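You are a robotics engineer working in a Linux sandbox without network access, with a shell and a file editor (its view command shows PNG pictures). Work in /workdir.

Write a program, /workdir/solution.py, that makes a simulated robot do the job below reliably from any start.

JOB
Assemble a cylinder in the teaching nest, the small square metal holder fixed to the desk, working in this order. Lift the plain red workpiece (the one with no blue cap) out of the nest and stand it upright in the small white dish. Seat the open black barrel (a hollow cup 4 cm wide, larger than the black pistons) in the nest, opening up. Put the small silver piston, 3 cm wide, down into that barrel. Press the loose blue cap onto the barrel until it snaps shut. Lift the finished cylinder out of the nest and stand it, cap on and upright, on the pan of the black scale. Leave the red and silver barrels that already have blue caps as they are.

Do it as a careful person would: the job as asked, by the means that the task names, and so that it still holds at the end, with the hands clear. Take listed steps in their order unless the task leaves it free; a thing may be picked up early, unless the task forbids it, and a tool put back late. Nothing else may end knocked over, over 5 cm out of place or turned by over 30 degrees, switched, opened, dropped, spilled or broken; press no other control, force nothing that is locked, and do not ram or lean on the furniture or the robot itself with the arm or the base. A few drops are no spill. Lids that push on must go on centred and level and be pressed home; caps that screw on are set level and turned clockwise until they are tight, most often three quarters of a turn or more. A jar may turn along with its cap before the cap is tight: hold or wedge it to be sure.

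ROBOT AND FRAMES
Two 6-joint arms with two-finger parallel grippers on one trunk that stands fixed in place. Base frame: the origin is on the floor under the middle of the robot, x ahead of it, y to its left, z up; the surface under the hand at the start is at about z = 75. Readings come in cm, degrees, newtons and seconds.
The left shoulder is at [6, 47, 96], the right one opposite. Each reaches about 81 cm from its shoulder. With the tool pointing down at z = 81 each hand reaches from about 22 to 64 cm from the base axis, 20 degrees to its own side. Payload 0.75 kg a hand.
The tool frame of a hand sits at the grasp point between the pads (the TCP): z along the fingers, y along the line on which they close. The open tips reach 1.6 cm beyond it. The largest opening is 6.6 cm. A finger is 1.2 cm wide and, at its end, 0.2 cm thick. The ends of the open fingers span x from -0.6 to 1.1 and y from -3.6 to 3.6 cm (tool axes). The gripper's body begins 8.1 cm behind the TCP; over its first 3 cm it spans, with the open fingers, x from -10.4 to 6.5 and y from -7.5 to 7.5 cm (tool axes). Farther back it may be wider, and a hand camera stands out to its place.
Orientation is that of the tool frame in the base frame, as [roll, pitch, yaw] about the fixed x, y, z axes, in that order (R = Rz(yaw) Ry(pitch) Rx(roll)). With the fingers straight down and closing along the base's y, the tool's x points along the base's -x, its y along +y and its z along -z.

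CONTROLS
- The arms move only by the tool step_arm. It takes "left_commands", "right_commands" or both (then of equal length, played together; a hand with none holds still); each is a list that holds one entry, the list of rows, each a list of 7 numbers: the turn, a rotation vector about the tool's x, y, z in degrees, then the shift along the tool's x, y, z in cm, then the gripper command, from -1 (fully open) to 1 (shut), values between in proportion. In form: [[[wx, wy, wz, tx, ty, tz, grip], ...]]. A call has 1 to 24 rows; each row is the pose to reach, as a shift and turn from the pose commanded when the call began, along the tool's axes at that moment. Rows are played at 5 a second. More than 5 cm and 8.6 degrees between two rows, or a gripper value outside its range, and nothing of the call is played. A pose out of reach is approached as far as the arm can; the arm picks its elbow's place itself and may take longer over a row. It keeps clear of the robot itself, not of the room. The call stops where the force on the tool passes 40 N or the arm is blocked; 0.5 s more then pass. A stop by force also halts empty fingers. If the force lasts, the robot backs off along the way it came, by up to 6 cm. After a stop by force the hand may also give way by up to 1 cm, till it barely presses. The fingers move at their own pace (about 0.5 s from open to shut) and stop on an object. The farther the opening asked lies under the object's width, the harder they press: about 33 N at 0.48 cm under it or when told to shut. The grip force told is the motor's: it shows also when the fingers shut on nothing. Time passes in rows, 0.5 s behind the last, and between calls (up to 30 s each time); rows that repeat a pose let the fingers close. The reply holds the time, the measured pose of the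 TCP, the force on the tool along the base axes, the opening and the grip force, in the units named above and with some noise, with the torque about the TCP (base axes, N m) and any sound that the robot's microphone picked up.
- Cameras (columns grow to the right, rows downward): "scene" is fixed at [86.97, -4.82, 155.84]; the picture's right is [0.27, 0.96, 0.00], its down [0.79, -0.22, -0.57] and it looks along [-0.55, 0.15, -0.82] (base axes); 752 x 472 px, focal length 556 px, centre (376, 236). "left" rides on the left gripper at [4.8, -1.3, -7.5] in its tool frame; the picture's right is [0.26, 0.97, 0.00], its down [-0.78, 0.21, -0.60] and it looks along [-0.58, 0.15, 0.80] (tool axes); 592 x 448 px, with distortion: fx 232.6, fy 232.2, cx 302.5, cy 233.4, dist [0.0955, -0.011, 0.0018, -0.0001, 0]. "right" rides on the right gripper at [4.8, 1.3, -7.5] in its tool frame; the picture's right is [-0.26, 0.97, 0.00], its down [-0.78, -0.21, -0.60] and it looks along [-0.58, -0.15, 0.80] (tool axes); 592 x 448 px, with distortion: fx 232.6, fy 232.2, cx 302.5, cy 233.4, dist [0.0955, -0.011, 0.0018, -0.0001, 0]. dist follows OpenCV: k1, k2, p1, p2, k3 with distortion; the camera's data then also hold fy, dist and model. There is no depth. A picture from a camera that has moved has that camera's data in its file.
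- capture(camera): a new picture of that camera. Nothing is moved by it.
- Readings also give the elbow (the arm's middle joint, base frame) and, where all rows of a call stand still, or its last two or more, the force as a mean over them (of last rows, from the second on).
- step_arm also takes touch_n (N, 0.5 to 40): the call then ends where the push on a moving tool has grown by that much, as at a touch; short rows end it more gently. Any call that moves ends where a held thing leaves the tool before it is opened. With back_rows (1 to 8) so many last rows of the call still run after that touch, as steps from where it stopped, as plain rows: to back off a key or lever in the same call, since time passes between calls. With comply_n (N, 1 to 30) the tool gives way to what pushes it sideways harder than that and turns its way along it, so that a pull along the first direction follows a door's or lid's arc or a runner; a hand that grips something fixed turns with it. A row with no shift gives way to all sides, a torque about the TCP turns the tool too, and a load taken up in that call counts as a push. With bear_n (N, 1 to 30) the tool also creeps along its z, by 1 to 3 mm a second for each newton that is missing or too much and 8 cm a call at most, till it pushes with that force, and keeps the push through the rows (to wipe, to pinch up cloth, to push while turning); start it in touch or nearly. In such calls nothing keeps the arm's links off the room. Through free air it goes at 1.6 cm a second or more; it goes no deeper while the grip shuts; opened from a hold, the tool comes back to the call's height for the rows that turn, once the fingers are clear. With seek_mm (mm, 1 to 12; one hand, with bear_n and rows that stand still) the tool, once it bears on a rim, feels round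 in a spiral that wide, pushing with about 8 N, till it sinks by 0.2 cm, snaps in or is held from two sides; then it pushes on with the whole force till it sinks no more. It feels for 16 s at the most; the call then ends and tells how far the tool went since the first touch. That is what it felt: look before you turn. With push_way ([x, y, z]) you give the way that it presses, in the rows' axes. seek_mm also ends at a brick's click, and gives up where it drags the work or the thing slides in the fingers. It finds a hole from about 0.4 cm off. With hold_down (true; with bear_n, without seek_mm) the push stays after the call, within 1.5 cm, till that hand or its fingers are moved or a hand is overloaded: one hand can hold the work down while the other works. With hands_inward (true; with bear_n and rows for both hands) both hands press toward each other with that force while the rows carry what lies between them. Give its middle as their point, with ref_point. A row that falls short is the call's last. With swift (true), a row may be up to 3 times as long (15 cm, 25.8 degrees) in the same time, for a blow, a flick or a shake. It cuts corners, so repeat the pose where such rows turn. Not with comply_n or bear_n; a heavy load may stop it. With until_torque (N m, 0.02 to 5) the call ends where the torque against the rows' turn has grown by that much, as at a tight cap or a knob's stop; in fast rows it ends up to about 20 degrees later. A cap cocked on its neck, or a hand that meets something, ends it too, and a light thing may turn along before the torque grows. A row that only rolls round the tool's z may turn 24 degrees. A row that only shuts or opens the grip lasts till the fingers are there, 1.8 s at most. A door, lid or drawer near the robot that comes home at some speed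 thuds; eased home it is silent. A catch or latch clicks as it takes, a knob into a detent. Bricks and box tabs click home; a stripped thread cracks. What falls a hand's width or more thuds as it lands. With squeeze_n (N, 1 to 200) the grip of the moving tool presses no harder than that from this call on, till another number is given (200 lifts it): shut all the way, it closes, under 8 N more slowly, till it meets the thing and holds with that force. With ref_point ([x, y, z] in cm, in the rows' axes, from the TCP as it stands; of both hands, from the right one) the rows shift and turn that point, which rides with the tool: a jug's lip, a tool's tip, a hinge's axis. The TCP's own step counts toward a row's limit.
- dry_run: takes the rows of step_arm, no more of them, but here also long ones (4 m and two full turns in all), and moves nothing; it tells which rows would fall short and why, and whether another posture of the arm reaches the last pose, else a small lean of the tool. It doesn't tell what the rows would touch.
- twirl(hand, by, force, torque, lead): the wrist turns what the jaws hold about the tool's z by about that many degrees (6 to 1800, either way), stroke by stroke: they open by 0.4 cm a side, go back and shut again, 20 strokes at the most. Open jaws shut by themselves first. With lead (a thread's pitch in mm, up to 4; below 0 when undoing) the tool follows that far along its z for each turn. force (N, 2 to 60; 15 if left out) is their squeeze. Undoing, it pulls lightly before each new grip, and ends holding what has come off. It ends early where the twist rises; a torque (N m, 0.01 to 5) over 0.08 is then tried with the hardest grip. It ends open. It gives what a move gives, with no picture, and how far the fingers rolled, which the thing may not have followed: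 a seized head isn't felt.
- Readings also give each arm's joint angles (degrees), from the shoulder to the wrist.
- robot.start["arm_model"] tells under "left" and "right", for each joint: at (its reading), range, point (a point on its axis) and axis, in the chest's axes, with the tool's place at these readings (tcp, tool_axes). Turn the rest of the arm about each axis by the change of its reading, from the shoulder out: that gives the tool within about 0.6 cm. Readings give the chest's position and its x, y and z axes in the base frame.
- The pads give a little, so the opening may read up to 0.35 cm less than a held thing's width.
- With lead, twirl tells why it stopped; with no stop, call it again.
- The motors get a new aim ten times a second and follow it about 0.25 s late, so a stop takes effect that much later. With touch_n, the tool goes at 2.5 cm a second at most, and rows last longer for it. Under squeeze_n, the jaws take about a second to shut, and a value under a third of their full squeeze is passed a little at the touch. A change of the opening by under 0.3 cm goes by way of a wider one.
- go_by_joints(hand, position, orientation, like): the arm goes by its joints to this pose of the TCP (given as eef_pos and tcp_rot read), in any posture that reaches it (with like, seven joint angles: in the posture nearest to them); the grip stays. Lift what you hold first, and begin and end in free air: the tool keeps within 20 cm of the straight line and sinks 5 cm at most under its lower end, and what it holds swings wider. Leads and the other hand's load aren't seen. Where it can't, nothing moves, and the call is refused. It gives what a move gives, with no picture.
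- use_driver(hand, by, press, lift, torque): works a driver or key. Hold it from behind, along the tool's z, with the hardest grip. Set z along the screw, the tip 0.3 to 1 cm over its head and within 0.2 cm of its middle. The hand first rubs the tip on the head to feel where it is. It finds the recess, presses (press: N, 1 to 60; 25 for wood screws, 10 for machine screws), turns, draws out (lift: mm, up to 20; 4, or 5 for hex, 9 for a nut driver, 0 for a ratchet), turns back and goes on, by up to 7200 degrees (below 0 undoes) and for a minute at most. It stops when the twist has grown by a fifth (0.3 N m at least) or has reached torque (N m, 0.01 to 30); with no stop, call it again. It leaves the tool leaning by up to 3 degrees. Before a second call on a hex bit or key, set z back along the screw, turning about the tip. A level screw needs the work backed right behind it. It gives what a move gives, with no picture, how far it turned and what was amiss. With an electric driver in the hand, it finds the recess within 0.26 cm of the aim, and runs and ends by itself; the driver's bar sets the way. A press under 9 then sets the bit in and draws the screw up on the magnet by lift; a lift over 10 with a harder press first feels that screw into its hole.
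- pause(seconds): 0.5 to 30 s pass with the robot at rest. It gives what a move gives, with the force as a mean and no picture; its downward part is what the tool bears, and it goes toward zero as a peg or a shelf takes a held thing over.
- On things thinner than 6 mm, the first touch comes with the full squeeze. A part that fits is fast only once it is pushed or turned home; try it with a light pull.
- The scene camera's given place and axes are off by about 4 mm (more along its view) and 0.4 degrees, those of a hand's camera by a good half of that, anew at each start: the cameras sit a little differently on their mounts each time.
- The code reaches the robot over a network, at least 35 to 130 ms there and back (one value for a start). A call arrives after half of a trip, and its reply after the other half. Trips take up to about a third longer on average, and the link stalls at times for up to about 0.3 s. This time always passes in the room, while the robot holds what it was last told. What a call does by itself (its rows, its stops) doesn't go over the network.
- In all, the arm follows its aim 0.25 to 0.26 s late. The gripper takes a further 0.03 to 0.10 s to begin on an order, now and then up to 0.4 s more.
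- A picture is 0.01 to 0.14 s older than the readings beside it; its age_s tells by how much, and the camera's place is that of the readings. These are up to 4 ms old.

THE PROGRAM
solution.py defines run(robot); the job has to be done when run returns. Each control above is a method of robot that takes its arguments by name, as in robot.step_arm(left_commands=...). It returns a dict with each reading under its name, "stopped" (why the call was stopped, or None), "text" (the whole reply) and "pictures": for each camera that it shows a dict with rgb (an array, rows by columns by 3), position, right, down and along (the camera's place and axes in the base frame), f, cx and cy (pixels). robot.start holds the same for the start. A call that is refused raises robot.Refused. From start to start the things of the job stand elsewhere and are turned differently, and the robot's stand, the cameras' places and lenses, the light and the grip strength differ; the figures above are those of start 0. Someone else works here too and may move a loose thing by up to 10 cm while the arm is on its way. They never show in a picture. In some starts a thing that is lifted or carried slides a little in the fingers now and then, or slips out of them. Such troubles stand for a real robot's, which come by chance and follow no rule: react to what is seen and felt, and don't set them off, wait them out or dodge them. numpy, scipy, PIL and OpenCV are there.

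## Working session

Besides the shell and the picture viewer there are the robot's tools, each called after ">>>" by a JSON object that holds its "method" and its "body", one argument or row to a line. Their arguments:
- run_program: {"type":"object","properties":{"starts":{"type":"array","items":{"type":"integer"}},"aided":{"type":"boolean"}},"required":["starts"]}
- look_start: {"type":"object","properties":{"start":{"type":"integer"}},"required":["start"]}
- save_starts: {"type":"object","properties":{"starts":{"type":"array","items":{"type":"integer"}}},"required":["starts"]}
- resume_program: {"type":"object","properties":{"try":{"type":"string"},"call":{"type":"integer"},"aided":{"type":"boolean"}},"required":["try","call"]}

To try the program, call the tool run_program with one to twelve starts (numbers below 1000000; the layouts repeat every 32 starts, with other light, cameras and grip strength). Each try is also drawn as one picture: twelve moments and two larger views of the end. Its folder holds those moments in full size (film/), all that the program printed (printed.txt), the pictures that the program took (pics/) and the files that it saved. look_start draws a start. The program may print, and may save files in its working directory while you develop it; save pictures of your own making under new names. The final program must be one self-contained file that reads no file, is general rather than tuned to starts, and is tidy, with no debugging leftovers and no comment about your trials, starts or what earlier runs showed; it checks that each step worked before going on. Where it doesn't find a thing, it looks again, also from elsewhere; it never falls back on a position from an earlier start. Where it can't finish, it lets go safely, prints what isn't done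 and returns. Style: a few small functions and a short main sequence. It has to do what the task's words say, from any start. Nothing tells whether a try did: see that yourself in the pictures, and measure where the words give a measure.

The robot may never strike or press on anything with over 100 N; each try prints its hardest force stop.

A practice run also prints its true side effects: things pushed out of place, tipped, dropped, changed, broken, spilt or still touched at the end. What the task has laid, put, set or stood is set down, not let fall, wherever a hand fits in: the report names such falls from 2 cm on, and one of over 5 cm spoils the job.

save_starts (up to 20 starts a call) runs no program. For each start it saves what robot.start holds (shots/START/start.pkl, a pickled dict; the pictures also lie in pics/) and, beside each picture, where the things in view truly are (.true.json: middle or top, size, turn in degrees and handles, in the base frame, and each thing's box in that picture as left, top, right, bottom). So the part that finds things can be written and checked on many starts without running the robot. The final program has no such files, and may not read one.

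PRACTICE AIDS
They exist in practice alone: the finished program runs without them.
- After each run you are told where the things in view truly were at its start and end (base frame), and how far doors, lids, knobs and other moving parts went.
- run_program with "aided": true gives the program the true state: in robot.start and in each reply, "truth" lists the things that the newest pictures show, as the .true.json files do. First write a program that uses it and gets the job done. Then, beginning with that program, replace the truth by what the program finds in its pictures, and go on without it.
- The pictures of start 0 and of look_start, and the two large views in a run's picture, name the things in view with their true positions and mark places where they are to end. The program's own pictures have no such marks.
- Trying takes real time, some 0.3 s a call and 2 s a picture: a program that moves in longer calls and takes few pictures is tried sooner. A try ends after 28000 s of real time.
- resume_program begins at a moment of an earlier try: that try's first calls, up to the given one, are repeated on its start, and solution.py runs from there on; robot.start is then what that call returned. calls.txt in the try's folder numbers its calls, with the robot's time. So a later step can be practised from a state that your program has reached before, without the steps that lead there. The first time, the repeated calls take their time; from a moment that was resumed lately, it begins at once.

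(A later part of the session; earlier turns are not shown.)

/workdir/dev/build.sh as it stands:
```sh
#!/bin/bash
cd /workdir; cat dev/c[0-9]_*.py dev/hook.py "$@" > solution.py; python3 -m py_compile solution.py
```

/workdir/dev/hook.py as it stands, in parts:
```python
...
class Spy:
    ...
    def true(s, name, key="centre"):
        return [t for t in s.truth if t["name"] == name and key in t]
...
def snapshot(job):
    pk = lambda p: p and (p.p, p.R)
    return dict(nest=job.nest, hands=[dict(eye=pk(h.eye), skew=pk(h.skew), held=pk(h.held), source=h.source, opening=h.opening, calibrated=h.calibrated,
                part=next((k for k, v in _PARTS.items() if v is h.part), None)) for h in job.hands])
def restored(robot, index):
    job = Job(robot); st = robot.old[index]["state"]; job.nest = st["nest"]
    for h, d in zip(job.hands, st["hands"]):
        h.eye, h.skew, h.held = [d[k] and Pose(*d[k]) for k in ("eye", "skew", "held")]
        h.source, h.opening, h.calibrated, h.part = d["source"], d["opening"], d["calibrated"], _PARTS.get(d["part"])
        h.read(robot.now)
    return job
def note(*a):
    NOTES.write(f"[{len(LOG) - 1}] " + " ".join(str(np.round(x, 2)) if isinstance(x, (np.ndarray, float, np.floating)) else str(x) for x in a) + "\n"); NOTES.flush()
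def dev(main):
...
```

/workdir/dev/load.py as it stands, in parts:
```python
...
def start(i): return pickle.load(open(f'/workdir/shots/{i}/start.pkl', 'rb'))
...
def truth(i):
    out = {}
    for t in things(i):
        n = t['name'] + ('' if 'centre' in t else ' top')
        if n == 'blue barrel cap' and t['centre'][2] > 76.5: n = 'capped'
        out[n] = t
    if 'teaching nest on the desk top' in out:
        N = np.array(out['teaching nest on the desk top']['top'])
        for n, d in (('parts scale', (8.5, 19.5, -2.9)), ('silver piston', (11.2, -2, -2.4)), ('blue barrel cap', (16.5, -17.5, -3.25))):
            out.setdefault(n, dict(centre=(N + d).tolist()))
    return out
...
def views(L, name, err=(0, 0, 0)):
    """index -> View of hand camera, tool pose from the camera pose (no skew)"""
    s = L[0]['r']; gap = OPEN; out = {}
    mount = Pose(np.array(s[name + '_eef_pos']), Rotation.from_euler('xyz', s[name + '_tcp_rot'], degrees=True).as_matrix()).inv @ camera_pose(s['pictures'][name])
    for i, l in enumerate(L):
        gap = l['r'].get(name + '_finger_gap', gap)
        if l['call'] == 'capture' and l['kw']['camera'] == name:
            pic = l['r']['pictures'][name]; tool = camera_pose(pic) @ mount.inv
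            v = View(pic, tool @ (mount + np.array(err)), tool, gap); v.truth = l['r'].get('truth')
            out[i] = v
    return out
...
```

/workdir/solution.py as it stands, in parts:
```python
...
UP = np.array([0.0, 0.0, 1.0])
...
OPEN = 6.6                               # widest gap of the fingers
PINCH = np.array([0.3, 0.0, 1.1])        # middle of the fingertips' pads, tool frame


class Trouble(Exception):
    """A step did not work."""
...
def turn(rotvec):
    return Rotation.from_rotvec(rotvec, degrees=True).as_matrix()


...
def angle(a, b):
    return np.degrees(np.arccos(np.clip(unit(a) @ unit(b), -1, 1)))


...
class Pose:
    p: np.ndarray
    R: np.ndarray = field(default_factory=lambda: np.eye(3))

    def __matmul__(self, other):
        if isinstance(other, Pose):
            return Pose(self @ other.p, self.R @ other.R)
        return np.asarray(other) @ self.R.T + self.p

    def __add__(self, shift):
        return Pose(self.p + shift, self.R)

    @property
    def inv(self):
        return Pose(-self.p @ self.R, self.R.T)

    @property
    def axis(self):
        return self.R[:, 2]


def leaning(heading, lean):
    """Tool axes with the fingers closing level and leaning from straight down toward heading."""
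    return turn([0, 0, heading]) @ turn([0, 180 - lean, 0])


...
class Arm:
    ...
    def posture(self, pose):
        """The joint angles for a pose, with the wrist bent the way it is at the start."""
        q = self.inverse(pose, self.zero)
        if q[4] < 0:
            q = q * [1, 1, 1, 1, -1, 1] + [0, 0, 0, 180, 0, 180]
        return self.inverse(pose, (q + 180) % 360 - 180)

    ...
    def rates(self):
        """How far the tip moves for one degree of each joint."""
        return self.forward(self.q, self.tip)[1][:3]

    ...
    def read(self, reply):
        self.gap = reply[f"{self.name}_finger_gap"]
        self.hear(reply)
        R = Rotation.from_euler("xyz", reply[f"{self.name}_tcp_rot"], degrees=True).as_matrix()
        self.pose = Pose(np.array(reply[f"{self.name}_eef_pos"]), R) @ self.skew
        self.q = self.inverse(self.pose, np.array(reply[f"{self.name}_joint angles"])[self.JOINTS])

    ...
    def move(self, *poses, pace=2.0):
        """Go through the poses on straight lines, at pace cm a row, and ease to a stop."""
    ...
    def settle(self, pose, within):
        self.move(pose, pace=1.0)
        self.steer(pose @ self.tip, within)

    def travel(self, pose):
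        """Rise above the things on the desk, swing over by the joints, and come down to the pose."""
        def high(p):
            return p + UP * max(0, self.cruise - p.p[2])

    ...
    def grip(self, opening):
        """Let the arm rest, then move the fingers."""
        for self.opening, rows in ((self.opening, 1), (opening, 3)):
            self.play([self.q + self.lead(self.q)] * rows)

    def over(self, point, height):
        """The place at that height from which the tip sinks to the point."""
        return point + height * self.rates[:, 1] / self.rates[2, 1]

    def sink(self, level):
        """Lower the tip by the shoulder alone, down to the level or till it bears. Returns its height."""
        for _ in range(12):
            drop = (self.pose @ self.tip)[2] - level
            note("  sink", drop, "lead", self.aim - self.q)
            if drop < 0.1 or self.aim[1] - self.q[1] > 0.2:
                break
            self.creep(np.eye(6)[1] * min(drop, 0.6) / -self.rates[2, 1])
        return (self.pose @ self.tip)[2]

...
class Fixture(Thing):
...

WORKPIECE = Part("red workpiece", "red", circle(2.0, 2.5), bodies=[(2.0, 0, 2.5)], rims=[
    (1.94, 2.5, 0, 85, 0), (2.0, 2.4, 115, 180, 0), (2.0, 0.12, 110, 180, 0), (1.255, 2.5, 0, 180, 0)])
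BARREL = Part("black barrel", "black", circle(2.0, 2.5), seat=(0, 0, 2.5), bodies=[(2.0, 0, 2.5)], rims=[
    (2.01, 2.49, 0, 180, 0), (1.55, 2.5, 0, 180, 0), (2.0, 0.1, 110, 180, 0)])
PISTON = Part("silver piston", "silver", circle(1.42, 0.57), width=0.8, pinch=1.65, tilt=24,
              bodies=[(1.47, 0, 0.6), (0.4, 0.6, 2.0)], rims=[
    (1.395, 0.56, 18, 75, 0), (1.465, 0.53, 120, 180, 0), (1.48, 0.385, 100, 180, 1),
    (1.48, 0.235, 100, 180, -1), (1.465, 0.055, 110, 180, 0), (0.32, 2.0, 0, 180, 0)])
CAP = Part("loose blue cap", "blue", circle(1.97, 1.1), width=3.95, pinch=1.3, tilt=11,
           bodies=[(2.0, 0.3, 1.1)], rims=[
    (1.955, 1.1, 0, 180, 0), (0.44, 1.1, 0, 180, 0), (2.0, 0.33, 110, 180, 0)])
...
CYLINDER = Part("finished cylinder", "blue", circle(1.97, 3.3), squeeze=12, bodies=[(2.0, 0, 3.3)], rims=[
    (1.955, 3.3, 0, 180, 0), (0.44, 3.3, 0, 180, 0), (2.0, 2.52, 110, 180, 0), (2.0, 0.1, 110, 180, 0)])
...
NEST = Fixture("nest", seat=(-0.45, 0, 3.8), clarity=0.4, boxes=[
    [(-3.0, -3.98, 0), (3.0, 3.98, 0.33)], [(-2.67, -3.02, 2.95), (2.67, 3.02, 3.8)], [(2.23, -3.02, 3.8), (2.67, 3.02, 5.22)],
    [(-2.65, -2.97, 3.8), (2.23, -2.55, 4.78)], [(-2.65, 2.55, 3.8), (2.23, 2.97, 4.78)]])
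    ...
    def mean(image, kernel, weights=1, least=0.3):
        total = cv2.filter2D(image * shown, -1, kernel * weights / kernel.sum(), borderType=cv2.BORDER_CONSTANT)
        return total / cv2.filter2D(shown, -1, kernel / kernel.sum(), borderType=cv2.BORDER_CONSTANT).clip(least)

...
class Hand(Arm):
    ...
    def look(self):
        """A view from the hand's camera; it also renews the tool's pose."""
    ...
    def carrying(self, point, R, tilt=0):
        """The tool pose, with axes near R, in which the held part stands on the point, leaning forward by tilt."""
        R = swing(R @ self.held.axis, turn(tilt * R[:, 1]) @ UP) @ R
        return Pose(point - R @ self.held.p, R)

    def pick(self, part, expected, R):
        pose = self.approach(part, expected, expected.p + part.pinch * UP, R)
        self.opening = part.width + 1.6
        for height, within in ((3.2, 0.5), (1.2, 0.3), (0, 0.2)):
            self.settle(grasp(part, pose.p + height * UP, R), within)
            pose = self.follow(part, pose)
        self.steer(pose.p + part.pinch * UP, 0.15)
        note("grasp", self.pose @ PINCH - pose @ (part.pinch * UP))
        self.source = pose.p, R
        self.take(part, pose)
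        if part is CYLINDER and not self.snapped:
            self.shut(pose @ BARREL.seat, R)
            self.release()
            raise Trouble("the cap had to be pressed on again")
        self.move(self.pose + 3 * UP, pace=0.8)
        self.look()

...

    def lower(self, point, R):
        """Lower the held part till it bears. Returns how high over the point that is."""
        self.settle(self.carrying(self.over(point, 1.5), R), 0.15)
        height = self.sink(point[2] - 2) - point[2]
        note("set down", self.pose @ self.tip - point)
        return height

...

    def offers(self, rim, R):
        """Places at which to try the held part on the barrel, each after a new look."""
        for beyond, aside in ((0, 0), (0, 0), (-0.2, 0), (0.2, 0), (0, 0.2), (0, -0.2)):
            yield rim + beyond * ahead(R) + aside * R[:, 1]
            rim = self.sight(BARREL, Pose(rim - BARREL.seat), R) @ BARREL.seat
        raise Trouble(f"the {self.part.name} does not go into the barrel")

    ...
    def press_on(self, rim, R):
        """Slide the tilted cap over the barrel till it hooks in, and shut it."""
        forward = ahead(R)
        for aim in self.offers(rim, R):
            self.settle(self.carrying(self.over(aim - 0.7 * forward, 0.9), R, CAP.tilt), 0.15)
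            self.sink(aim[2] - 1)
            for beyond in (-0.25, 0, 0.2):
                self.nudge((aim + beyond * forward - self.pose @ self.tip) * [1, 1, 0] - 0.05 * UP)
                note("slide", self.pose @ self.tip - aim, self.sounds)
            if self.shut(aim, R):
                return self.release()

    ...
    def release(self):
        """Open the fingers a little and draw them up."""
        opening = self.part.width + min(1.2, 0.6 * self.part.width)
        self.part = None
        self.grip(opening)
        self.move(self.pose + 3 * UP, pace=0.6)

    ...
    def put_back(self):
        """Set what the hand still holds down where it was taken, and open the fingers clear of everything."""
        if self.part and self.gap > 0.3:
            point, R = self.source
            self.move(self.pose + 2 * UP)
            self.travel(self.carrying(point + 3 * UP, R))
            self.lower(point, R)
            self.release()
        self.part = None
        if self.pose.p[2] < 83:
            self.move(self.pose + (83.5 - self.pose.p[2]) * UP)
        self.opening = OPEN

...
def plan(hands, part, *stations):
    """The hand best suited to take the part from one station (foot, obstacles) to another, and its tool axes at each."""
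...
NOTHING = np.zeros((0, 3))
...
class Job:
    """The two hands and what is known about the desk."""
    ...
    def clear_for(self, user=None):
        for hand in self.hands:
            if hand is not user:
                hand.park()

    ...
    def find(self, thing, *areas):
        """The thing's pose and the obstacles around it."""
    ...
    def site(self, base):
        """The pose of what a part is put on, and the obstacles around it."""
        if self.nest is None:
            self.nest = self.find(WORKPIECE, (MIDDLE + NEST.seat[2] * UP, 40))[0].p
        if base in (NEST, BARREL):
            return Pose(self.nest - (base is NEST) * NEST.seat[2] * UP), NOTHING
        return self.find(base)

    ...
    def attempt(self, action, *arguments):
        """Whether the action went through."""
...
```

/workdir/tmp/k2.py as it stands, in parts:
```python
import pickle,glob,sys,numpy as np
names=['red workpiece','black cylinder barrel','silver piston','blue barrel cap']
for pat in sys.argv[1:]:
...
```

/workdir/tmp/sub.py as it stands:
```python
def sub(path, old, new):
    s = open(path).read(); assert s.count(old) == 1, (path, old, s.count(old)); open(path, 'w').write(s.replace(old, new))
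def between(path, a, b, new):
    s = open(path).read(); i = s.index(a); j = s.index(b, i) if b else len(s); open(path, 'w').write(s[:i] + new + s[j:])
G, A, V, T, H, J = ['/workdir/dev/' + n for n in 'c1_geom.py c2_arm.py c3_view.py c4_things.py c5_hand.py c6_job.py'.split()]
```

View /workdir/tmp/z.png

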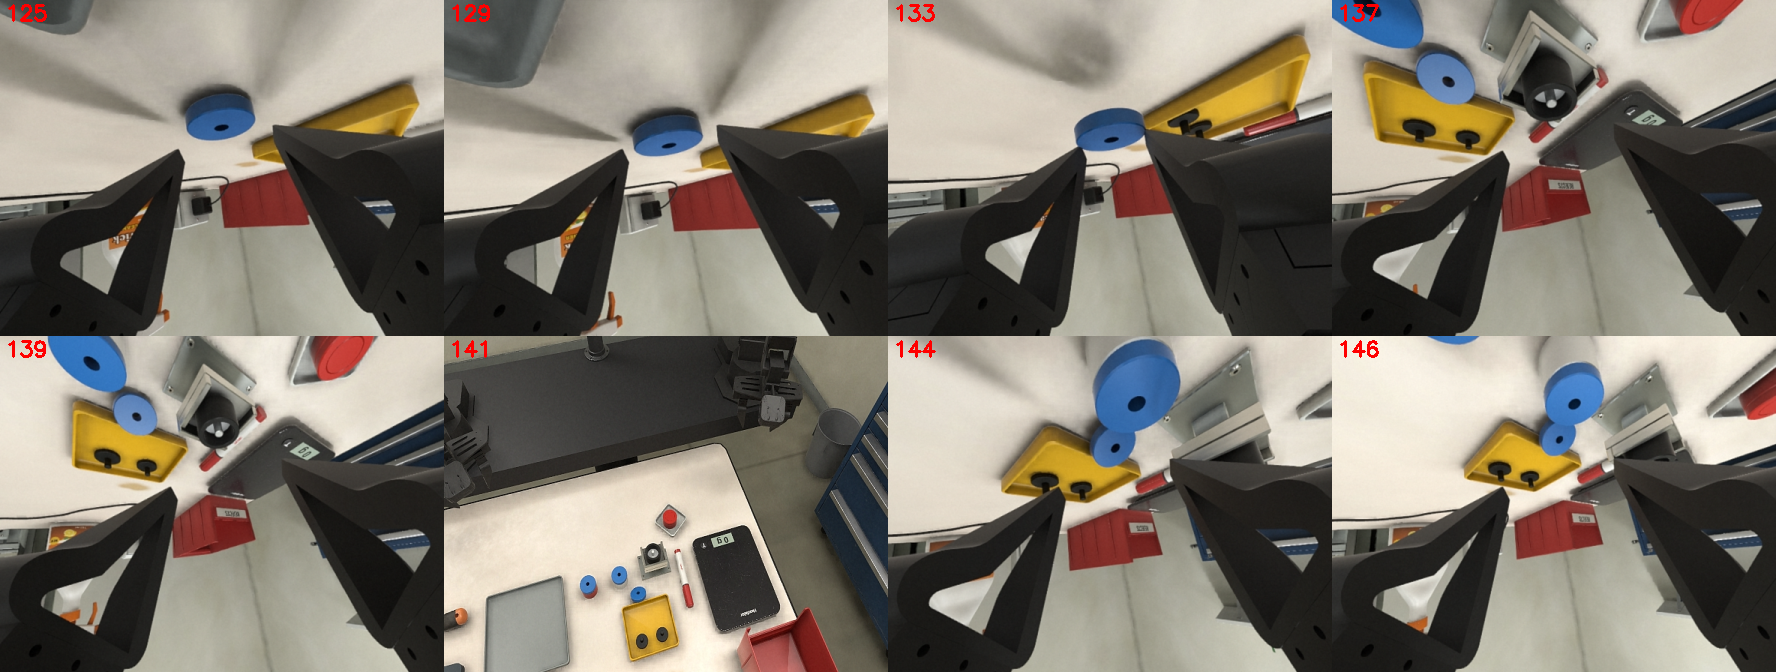

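```bash
cd /workdir && python3 - <<'E'
exec(open('/workdir/tmp/sub.py').read())
sub(G, "PINCH = np.array([0.3, 0.0, 1.1])        # middle of the fingertips' pads, tool frame\n",
       "PINCH = np.array([0.3, 0.0, 1.1])        # middle of the fingertips' pads, tool frame\n"
       "BODY = np.array([[x, y, -8.1] for x in (-10.4, 6.5) for y in (-7.5, 7.5)])      # the gripper's corners\n")
sub(A, "return p + UP * max(0, self.cruise - p.p[2])", "return p + UP * max(0, self.cruise - p.p[2], 83 - (p @ BODY)[:, 2].min())")
between(A, "    def over(self", "    def sink(self", '''    @property
    def slant(self):
        """The way along which the tip sinks, as the shift for 1 cm of height."""
        return self.rates[:, 1] / self.rates[2, 1]

''')
between(H, "    def lower(self", "    def offers(self", '''    def lower(self, pose):
        """Lower the held part toward the tool pose till it bears. Returns how high over the pose that is."""
        level = (pose @ self.tip)[2]
        self.settle(pose + 1.5 * self.slant, 0.15)
        height = self.sink(level - 2) - level
        note("set down", self.pose @ self.tip - pose @ self.tip)
        return height

    def set_down(self, point, R):
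        if self.lower(self.carrying(point, R)) > (1.3 if self.part is CYLINDER else 0.7):
            raise Trouble(f"the {self.part.name} does not go down")
        self.release()

''')
sub(H, "self.carrying(self.over(aim - 0.7 * forward, 0.9), R, CAP.tilt)", "self.carrying(aim - 0.7 * forward + 0.9 * self.slant, R, CAP.tilt)")
sub(H, "        self.source = pose.p, R\n", "        self.source = self.pose\n")
sub(H, '''            point, R = self.source
            self.move(self.pose + 2 * UP)
            self.travel(self.carrying(point + 3 * UP, R))
            self.lower(point, R)
''', '''            self.move(self.pose + 2 * UP)
            self.travel(self.source + 3 * UP)
            self.lower(self.source)
''')
sub('/workdir/dev/hook.py', "source=h.source,", "source=pk(h.source),")
sub('/workdir/dev/hook.py', '''h.source, h.opening, h.calibrated, h.part = d["source"], d''', '''h.source, h.opening, h.calibrated, h.part = d["source"] and Pose(*d["source"]), d''')
E
cat > dev/e10.py <<'E'
NAMES = {WORKPIECE: "red workpiece", BARREL: "black cylinder barrel", PISTON: "silver piston", CAP: "blue barrel cap"}
def feasible(hand, tool):
    try: q = hand.posture(tool)
    except Trouble: return False
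    return np.all(np.abs(q - hand.limits.mean(0)) < np.ptp(hand.limits, 0) / 2 - 8) and q[4] > 25 and np.linalg.norm(tool @ [0, 0, -20] - hand.shoulder) < 56
def drop(robot, job, part, rng):
    next(job.views()); note("BEFORE", part.name)
    source, near = job.find(part, (job.nest, 2.5))
    hand, taking = plan(job.hands, part, (source.p, near))
    job.clear_for(hand); hand.pick(part, source, taking)
    lean = angle(taking[:, 2], -UP); mode = rng.choice(["real", "tilt", "tilt"])
    side = np.sign(hand.shoulder[1])
    for _ in range(500):
        if mode == "real":
            a = rng.uniform(0, 2 * np.pi); p = job.nest + rng.uniform(3, 9) * np.array([np.cos(a), np.sin(a), 0]); p[2] = 87
            way = p - hand.shoulder
            tool = Pose(p, leaning(np.degrees(np.arctan2(way[1], way[0])), lean - part.tilt))
        else:
            p = np.array([rng.uniform(34, 42), side * rng.uniform(4, 22), 79.5])
            way = p - hand.shoulder
            tool = Pose(p, leaning(np.degrees(np.arctan2(way[1], way[0])) + 180 + rng.uniform(-70, 70), np.clip(lean - rng.uniform(75, 125), -85, -30)))
            tool = tool + UP * max(0, 79.5 - (tool @ BODY)[:, 2].min())
        if feasible(hand, tool): break
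    else: raise Trouble("no drop pose")
    note("DROP", part.name, mode, tool.p, angle(tool.R @ hand.held.axis, UP), hand.posture(tool))
    hand.travel(tool); hand.part = None; hand.grip(part.width + 2); hand.move(hand.pose + 3 * UP)
    next(job.views()); note("AFTER", part.name)
    ts = [t for t in robot.true(NAMES[part]) if not (part is CAP and t["centre"][2] == 77.8 and t["yaw"] == -90)]
    if not ts: raise Trouble("not in view")
    note("TRUE", ts[0]); point = np.array(ts[0]["centre"])
    if point[2] < 74: raise Trouble("fell off")
    hand, R = plan(job.hands, BARREL, (point * [1, 1, 0] + 78 * UP, NOTHING))
    job.clear_for(hand)
    point = point + np.r_[rng.uniform(-1, 1, 2), 0]
    for up, turned in ((max(0, 80.5 - point[2]), 0), (0, 0), (0, rng.choice([-40, 40]))):
        R2 = turn([0, 0, turned]) @ R
        tool = Pose(point + up * UP - R2 @ [1.1, 0, 6.6], R2)
        tool = tool + UP * max(0, 83.5 - tool.p[2])
        if feasible(hand, tool + 2 * UP):
            hand.travel(tool); hand.look(); note("LOOK", part.name, hand.name, point)
def main(robot):
    job = Job(robot); job.site(NEST)
    rng = np.random.default_rng(int(robot.start["pictures"]["scene"]["rgb"].sum()))
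    for part in (CAP, PISTON, BARREL, WORKPIECE):
        job.attempt(drop, robot, job, part, rng)
        job.attempt(job.clear_for)
run = dev(main)
E
dev/build.sh dev/e10.py; grep -n "self.over\|\.over(" solution.py; cat > tmp/fake.py <<'E'
exec(open('dev/load.py').read())
class Fake: Refused=KeyError
r=Fake(); r.start=start(0); job=Job(r); print(job.hands[0].limits)
E
python3 tmp/fake.py
```

```text
[[-175. -104.    2. -175. -105. -175.]
 [ 175.   70.  178.  175.  126.  175.]]
```

```bash
cd /workdir && cat dev/build.sh && wc -l dev/c[0-9]_*.py && cat dev/c1_*.py dev/c2_*.py
```

```text
#!/bin/bash
cd /workdir; cat dev/c[0-9]_*.py dev/hook.py "$@" > solution.py; python3 -m py_compile solution.py
   93 dev/c1_geom.py
  181 dev/c2_arm.py
  148 dev/c3_view.py
  155 dev/c4_things.py
  262 dev/c5_hand.py
  205 dev/c6_job.py
 1044 total
"""Assemble a cylinder in the teaching nest and stand it on the scale.

Things are found in the scene picture and then measured from close by with the camera of the
hand that works on them, so that the errors of the arm's readings cancel. Units: cm, degrees.
"""
import re
from contextlib import suppress
from dataclasses import dataclass, field
from functools import cached_property

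import cv2
import numpy as np
from scipy.spatial import cKDTree
from scipy.spatial.transform import Rotation

UP = np.array([0.0, 0.0, 1.0])
DESK = 75.0
OPEN = 6.6                               # widest gap of the fingers
PINCH = np.array([0.3, 0.0, 1.1])        # middle of the fingertips' pads, tool frame
BODY = np.array([[x, y, -8.1] for x in (-10.4, 6.5) for y in (-7.5, 7.5)])      # the gripper's corners


class Trouble(Exception):
    """A step did not work."""


class Missing(Trouble):
    """A thing is not where it seemed to be."""

    def __init__(self, thing, pose):
        super().__init__(f"the {thing.name} is not at {pose.p.round(1)}")
        self.thing, self.pose = thing, pose


# ---------------------------------------------------------------- geometry

def unit(v):
    return v / np.linalg.norm(v, axis=-1, keepdims=True)


def turn(rotvec):
    return Rotation.from_rotvec(rotvec, degrees=True).as_matrix()


def rotvec(R):
    return Rotation.from_matrix(R).as_rotvec(degrees=True)


def swing(a, b):
    """The smallest turn that takes direction a to direction b."""
    return Rotation.align_vectors([b], [a])[0].as_matrix()


def angle(a, b):
    return np.degrees(np.arccos(np.clip(unit(a) @ unit(b), -1, 1)))


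def grid(*axes):
    return np.stack(np.meshgrid(*axes, indexing="ij"), -1)


@dataclass
class Pose:
    p: np.ndarray
    R: np.ndarray = field(default_factory=lambda: np.eye(3))

    def __matmul__(self, other):
        if isinstance(other, Pose):
            return Pose(self @ other.p, self.R @ other.R)
        return np.asarray(other) @ self.R.T + self.p

    def __add__(self, shift):
        return Pose(self.p + shift, self.R)

    @property
    def inv(self):
        return Pose(-self.p @ self.R, self.R.T)

    @property
    def axis(self):
        return self.R[:, 2]


def leaning(heading, lean):
    """Tool axes with the fingers closing level and leaning from straight down toward heading."""
    return turn([0, 0, heading]) @ turn([0, 180 - lean, 0])


def in_fingers(points, gap, margin):
    """Which points (tool frame) lie in the two wedge-shaped fingers."""
    x, y, back = points[..., 0], np.abs(points[..., 1]) - gap / 2, 1.6 - points[..., 2]
    return ((back > -margin) & (back < 6.5) & (y > -margin) & (y < 0.28 + 0.45 * back + margin)
            & (x > -0.16 - 0.33 * back - margin) & (x < 0.8 + 0.25 * back + margin))


# ---------------------------------------------------------------- arms

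class Arm:
    """One arm, moved by its joints so that the friction of each can be made up for."""

    JOINTS = [0, 1, 3, 4, 5, 6]
    NIMBLE = np.array([0.05, 1, 0, 1, 1, 0])                    # the joints' shares in small corrections
    STIFFNESS = np.array([0.75, 4.6, 4.0, 0.18, 1.3, 0.18])     # N m for each degree that a joint gives
    tip = PINCH                                                 # the point of the tool that is steered
    cruise = 87.5                                               # the least height at which it travels

    def __init__(self, robot, name, sounds):
        self.robot, self.name, self.sounds = robot, name, sounds
        start, model = robot.start, robot.start["arm_model"][name]
        chest = Pose(np.array(start["chest position"]), np.array(start["chest axes"]).T)
        self.zero = np.array(model["at"])[self.JOINTS]
        self.limits = np.array(model["range"])[self.JOINTS].T
        self.points = chest @ np.array(model["point"])[self.JOINTS]
        self.axes = unit(np.array(model["axis"])[self.JOINTS] @ chest.R.T)
        self.home = Pose(chest @ model["tcp"], turn(rotvec(chest.R @ np.array(model["tool_axes"]).T)))
        self.shoulder = self.points[1]
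        self.skew = Pose(np.zeros(3))       # the tool as it truly stands, in the axes of its reading
        self.opening, self.squeeze, self.command, self.aim = OPEN, 200, None, None
        self.read(start)

    def forward(self, q, point=np.zeros(3)):
        """The tool's pose at joint angles q, and the Jacobian of a point of the tool."""
        link, points, axes = Pose(np.zeros(3)), [], []
        for origin, axis, R in zip(self.points, self.axes, turn(self.axes * (q - self.zero)[:, None])):
            points.append(link @ origin)
            axes.append(link.R @ axis)
            link = link @ Pose(origin - R @ origin, R)
        tool = link @ self.home @ self.skew
        return tool, np.c_[np.radians(np.cross(axes, tool @ point - points)), axes].T

    def inverse(self, pose, q):
        """Joint angles near q that reach the pose."""
        q = np.array(q, float)
        for _ in range(60):
            at, jacobian = self.forward(q)
            miss = np.r_[pose.p - at.p, rotvec(pose.R @ at.R.T)]
            if np.abs(miss).max() < 1e-3:
                return q
            step = np.linalg.solve(jacobian.T @ jacobian + 1e-5 * np.eye(6), jacobian.T @ miss)
            q += step * min(1, 20 / np.abs(step).max())
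        raise Trouble(f"the {self.name} arm does not reach {pose.p.round(1)}")

    def posture(self, pose):
        """The joint angles for a pose, with the wrist bent the way it is at the start."""
        q = self.inverse(pose, self.zero)
        if q[4] < 0:
            q = q * [1, 1, 1, 1, -1, 1] + [0, 0, 0, 180, 0, 180]
        return self.inverse(pose, (q + 180) % 360 - 180)

    @property
    def rates(self):
        """How far the tip moves for one degree of each joint."""
        return self.forward(self.q, self.tip)[1][:3]

    def lead(self, q, way=0):
        """Degrees by which the commands must lead the joints to turn them forward (1) or back (-1)."""
        load = 0.023 * np.linalg.norm((self.forward(q)[0].p - self.shoulder)[:2])
        return np.array([0, -0.15 - load, -0.4, 0, -0.15, 0]) + way * np.array([0.17, load - 0.15, 0.35, 0.24, 0.3, 0.24])

    def hear(self, reply):
        self.sounds += re.findall("snap|pop", str(reply.get("heard")))
        return reply

    def read(self, reply):
        self.gap = reply[f"{self.name}_finger_gap"]
        self.hear(reply)
        R = Rotation.from_euler("xyz", reply[f"{self.name}_tcp_rot"], degrees=True).as_matrix()
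        self.pose = Pose(np.array(reply[f"{self.name}_eef_pos"]), R) @ self.skew
        self.q = self.inverse(self.pose, np.array(reply[f"{self.name}_joint angles"])[self.JOINTS])

    def anchor(self):
        """Command the arm to stay where it is, so that the commanded pose is known."""
        pose = self.forward(self.q + self.lead(self.q))[0] @ self.skew.inv
        self.read(self.robot.go_by_joints(
            hand=self.name, position=pose.p.tolist(), like=np.insert(self.q, 2, 0).tolist(),
            orientation=Rotation.from_matrix(pose.R).as_euler("xyz", degrees=True).tolist()))
        self.command = pose

    def play(self, path):
        """Command the joint angles of path, one a row."""
        if self.command is None:
            self.anchor()
        poses = [self.command]
        for q in path:
            poses += between(poses[-1], self.forward(q)[0] @ self.skew.inv, 4.5, 8.0)
        for first in range(1, len(poses), 24):
            steps = [poses[first - 1].inv @ pose for pose in poses[first:first + 24]]
            rows = [[*rotvec(s.R).tolist(), *s.p.tolist(), 1 - 2 * self.opening / OPEN] for s in steps]
            self.command = None
            reply = self.robot.step_arm(squeeze_n=self.squeeze, **{f"{self.name}_commands": [rows]})
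            self.read(reply)
            if reply["stopped"]:
                raise Trouble(f"the {self.name} arm was stopped: {reply['stopped']}")
        self.command, self.aim = poses[-1], path[-1]

    def move(self, *poses, pace=2.0):
        """Go through the poses on straight lines, at pace cm a row, and ease to a stop."""
        path, last = [self.q], self.pose
        for pose in poses:
            for step in between(last, pose, pace, 6.0):
                q = self.inverse(step, path[-1])
                strides = np.abs(q - path[-1]) / np.repeat([2 * pace, 8], 3)
                path += list(np.linspace(path[-1], q, 2 + int(strides.max()))[1:])
            last = pose
        ways = np.tanh(np.diff(path, axis=0) / 0.03)
        rows = [q + self.lead(q, way) for q, way in zip(path, [ways[0], *ways])]
        self.play([*rows[:-1], *(rows[-1] - share * (path[-1] - path[-2]) for share in (0.45, 0.13, 0, 0))])

    def creep(self, step):
        """Turn the joints a little. Each first takes up its slack, and keeps what push it has that way."""
        way = np.sign(step) * (np.abs(step) > 0.03)
        rest = self.q + self.lead(self.q)
        slack = self.q + self.lead(self.q, 1) - rest
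        taut = rest + way * np.clip(way * (self.aim - rest), 0.85 * slack, slack + 0.7)
        shares = np.linspace(0, np.pi, 4 + int(np.linalg.norm(self.rates @ step) / 0.4))
        self.play([*(taut + step * (1 - np.cos(share)) / 2 for share in shares), taut + step])

    def nudge(self, shift):
        """Creep so that the tip moves by about that much."""
        self.creep(self.NIMBLE * (np.linalg.pinv(self.rates * self.NIMBLE) @ shift))

    def steer(self, point, within):
        """Creep till the tip is that near the point."""
        for _ in range(7):
            miss = point - self.pose @ self.tip
            note("  steer", miss, "lead", self.aim - self.q)
            if np.linalg.norm(miss) < within:
                return
            self.nudge(miss)

    def settle(self, pose, within):
        self.move(pose, pace=1.0)
        self.steer(pose @ self.tip, within)

    def travel(self, pose):
        """Rise above the things on the desk, swing over by the joints, and come down to the pose."""
        def high(p):
            return p + UP * max(0, self.cruise - p.p[2], 83 - (p @ BODY)[:, 2].min())

        first, last = self.inverse(high(self.pose), self.q), self.posture(high(pose))
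        path = np.linspace(first, last, 2 + int(np.abs(last - first).max() / 5))
        self.move(*[high(self.forward(q)[0]) for q in path], pose, pace=2.5)

    def grip(self, opening):
        """Let the arm rest, then move the fingers."""
        for self.opening, rows in ((self.opening, 1), (opening, 3)):
            self.play([self.q + self.lead(self.q)] * rows)

    @property
    def slant(self):
        """The way along which the tip sinks, as the shift for 1 cm of height."""
        return self.rates[:, 1] / self.rates[2, 1]

    def sink(self, level):
        """Lower the tip by the shoulder alone, down to the level or till it bears. Returns its height."""
        for _ in range(12):
            drop = (self.pose @ self.tip)[2] - level
            note("  sink", drop, "lead", self.aim - self.q)
            if drop < 0.1 or self.aim[1] - self.q[1] > 0.2:
                break
            self.creep(np.eye(6)[1] * min(drop, 0.6) / -self.rates[2, 1])
        return (self.pose @ self.tip)[2]

    def press(self, force):
        """Push down with about that force at the tip, which rests on something firm."""
        give = force / 100 * np.degrees(-self.rates[2]) / self.STIFFNESS
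        self.play([self.q + self.lead(self.q, np.eye(6)[1]) + share * give for share in (0.4, 0.8, 1, 1, 1)])


def between(a, b, length, degrees):
    """Poses on the way from a to b, at most that far apart; the last is b."""
    spin = rotvec(b.R @ a.R.T)
    count = int(max(np.linalg.norm(b.p - a.p) / length, np.linalg.norm(spin) / degrees)) + 1
    return [Pose(a.p + (b.p - a.p) * k / count, turn(spin * k / count) @ a.R) for k in range(1, count + 1)]
```

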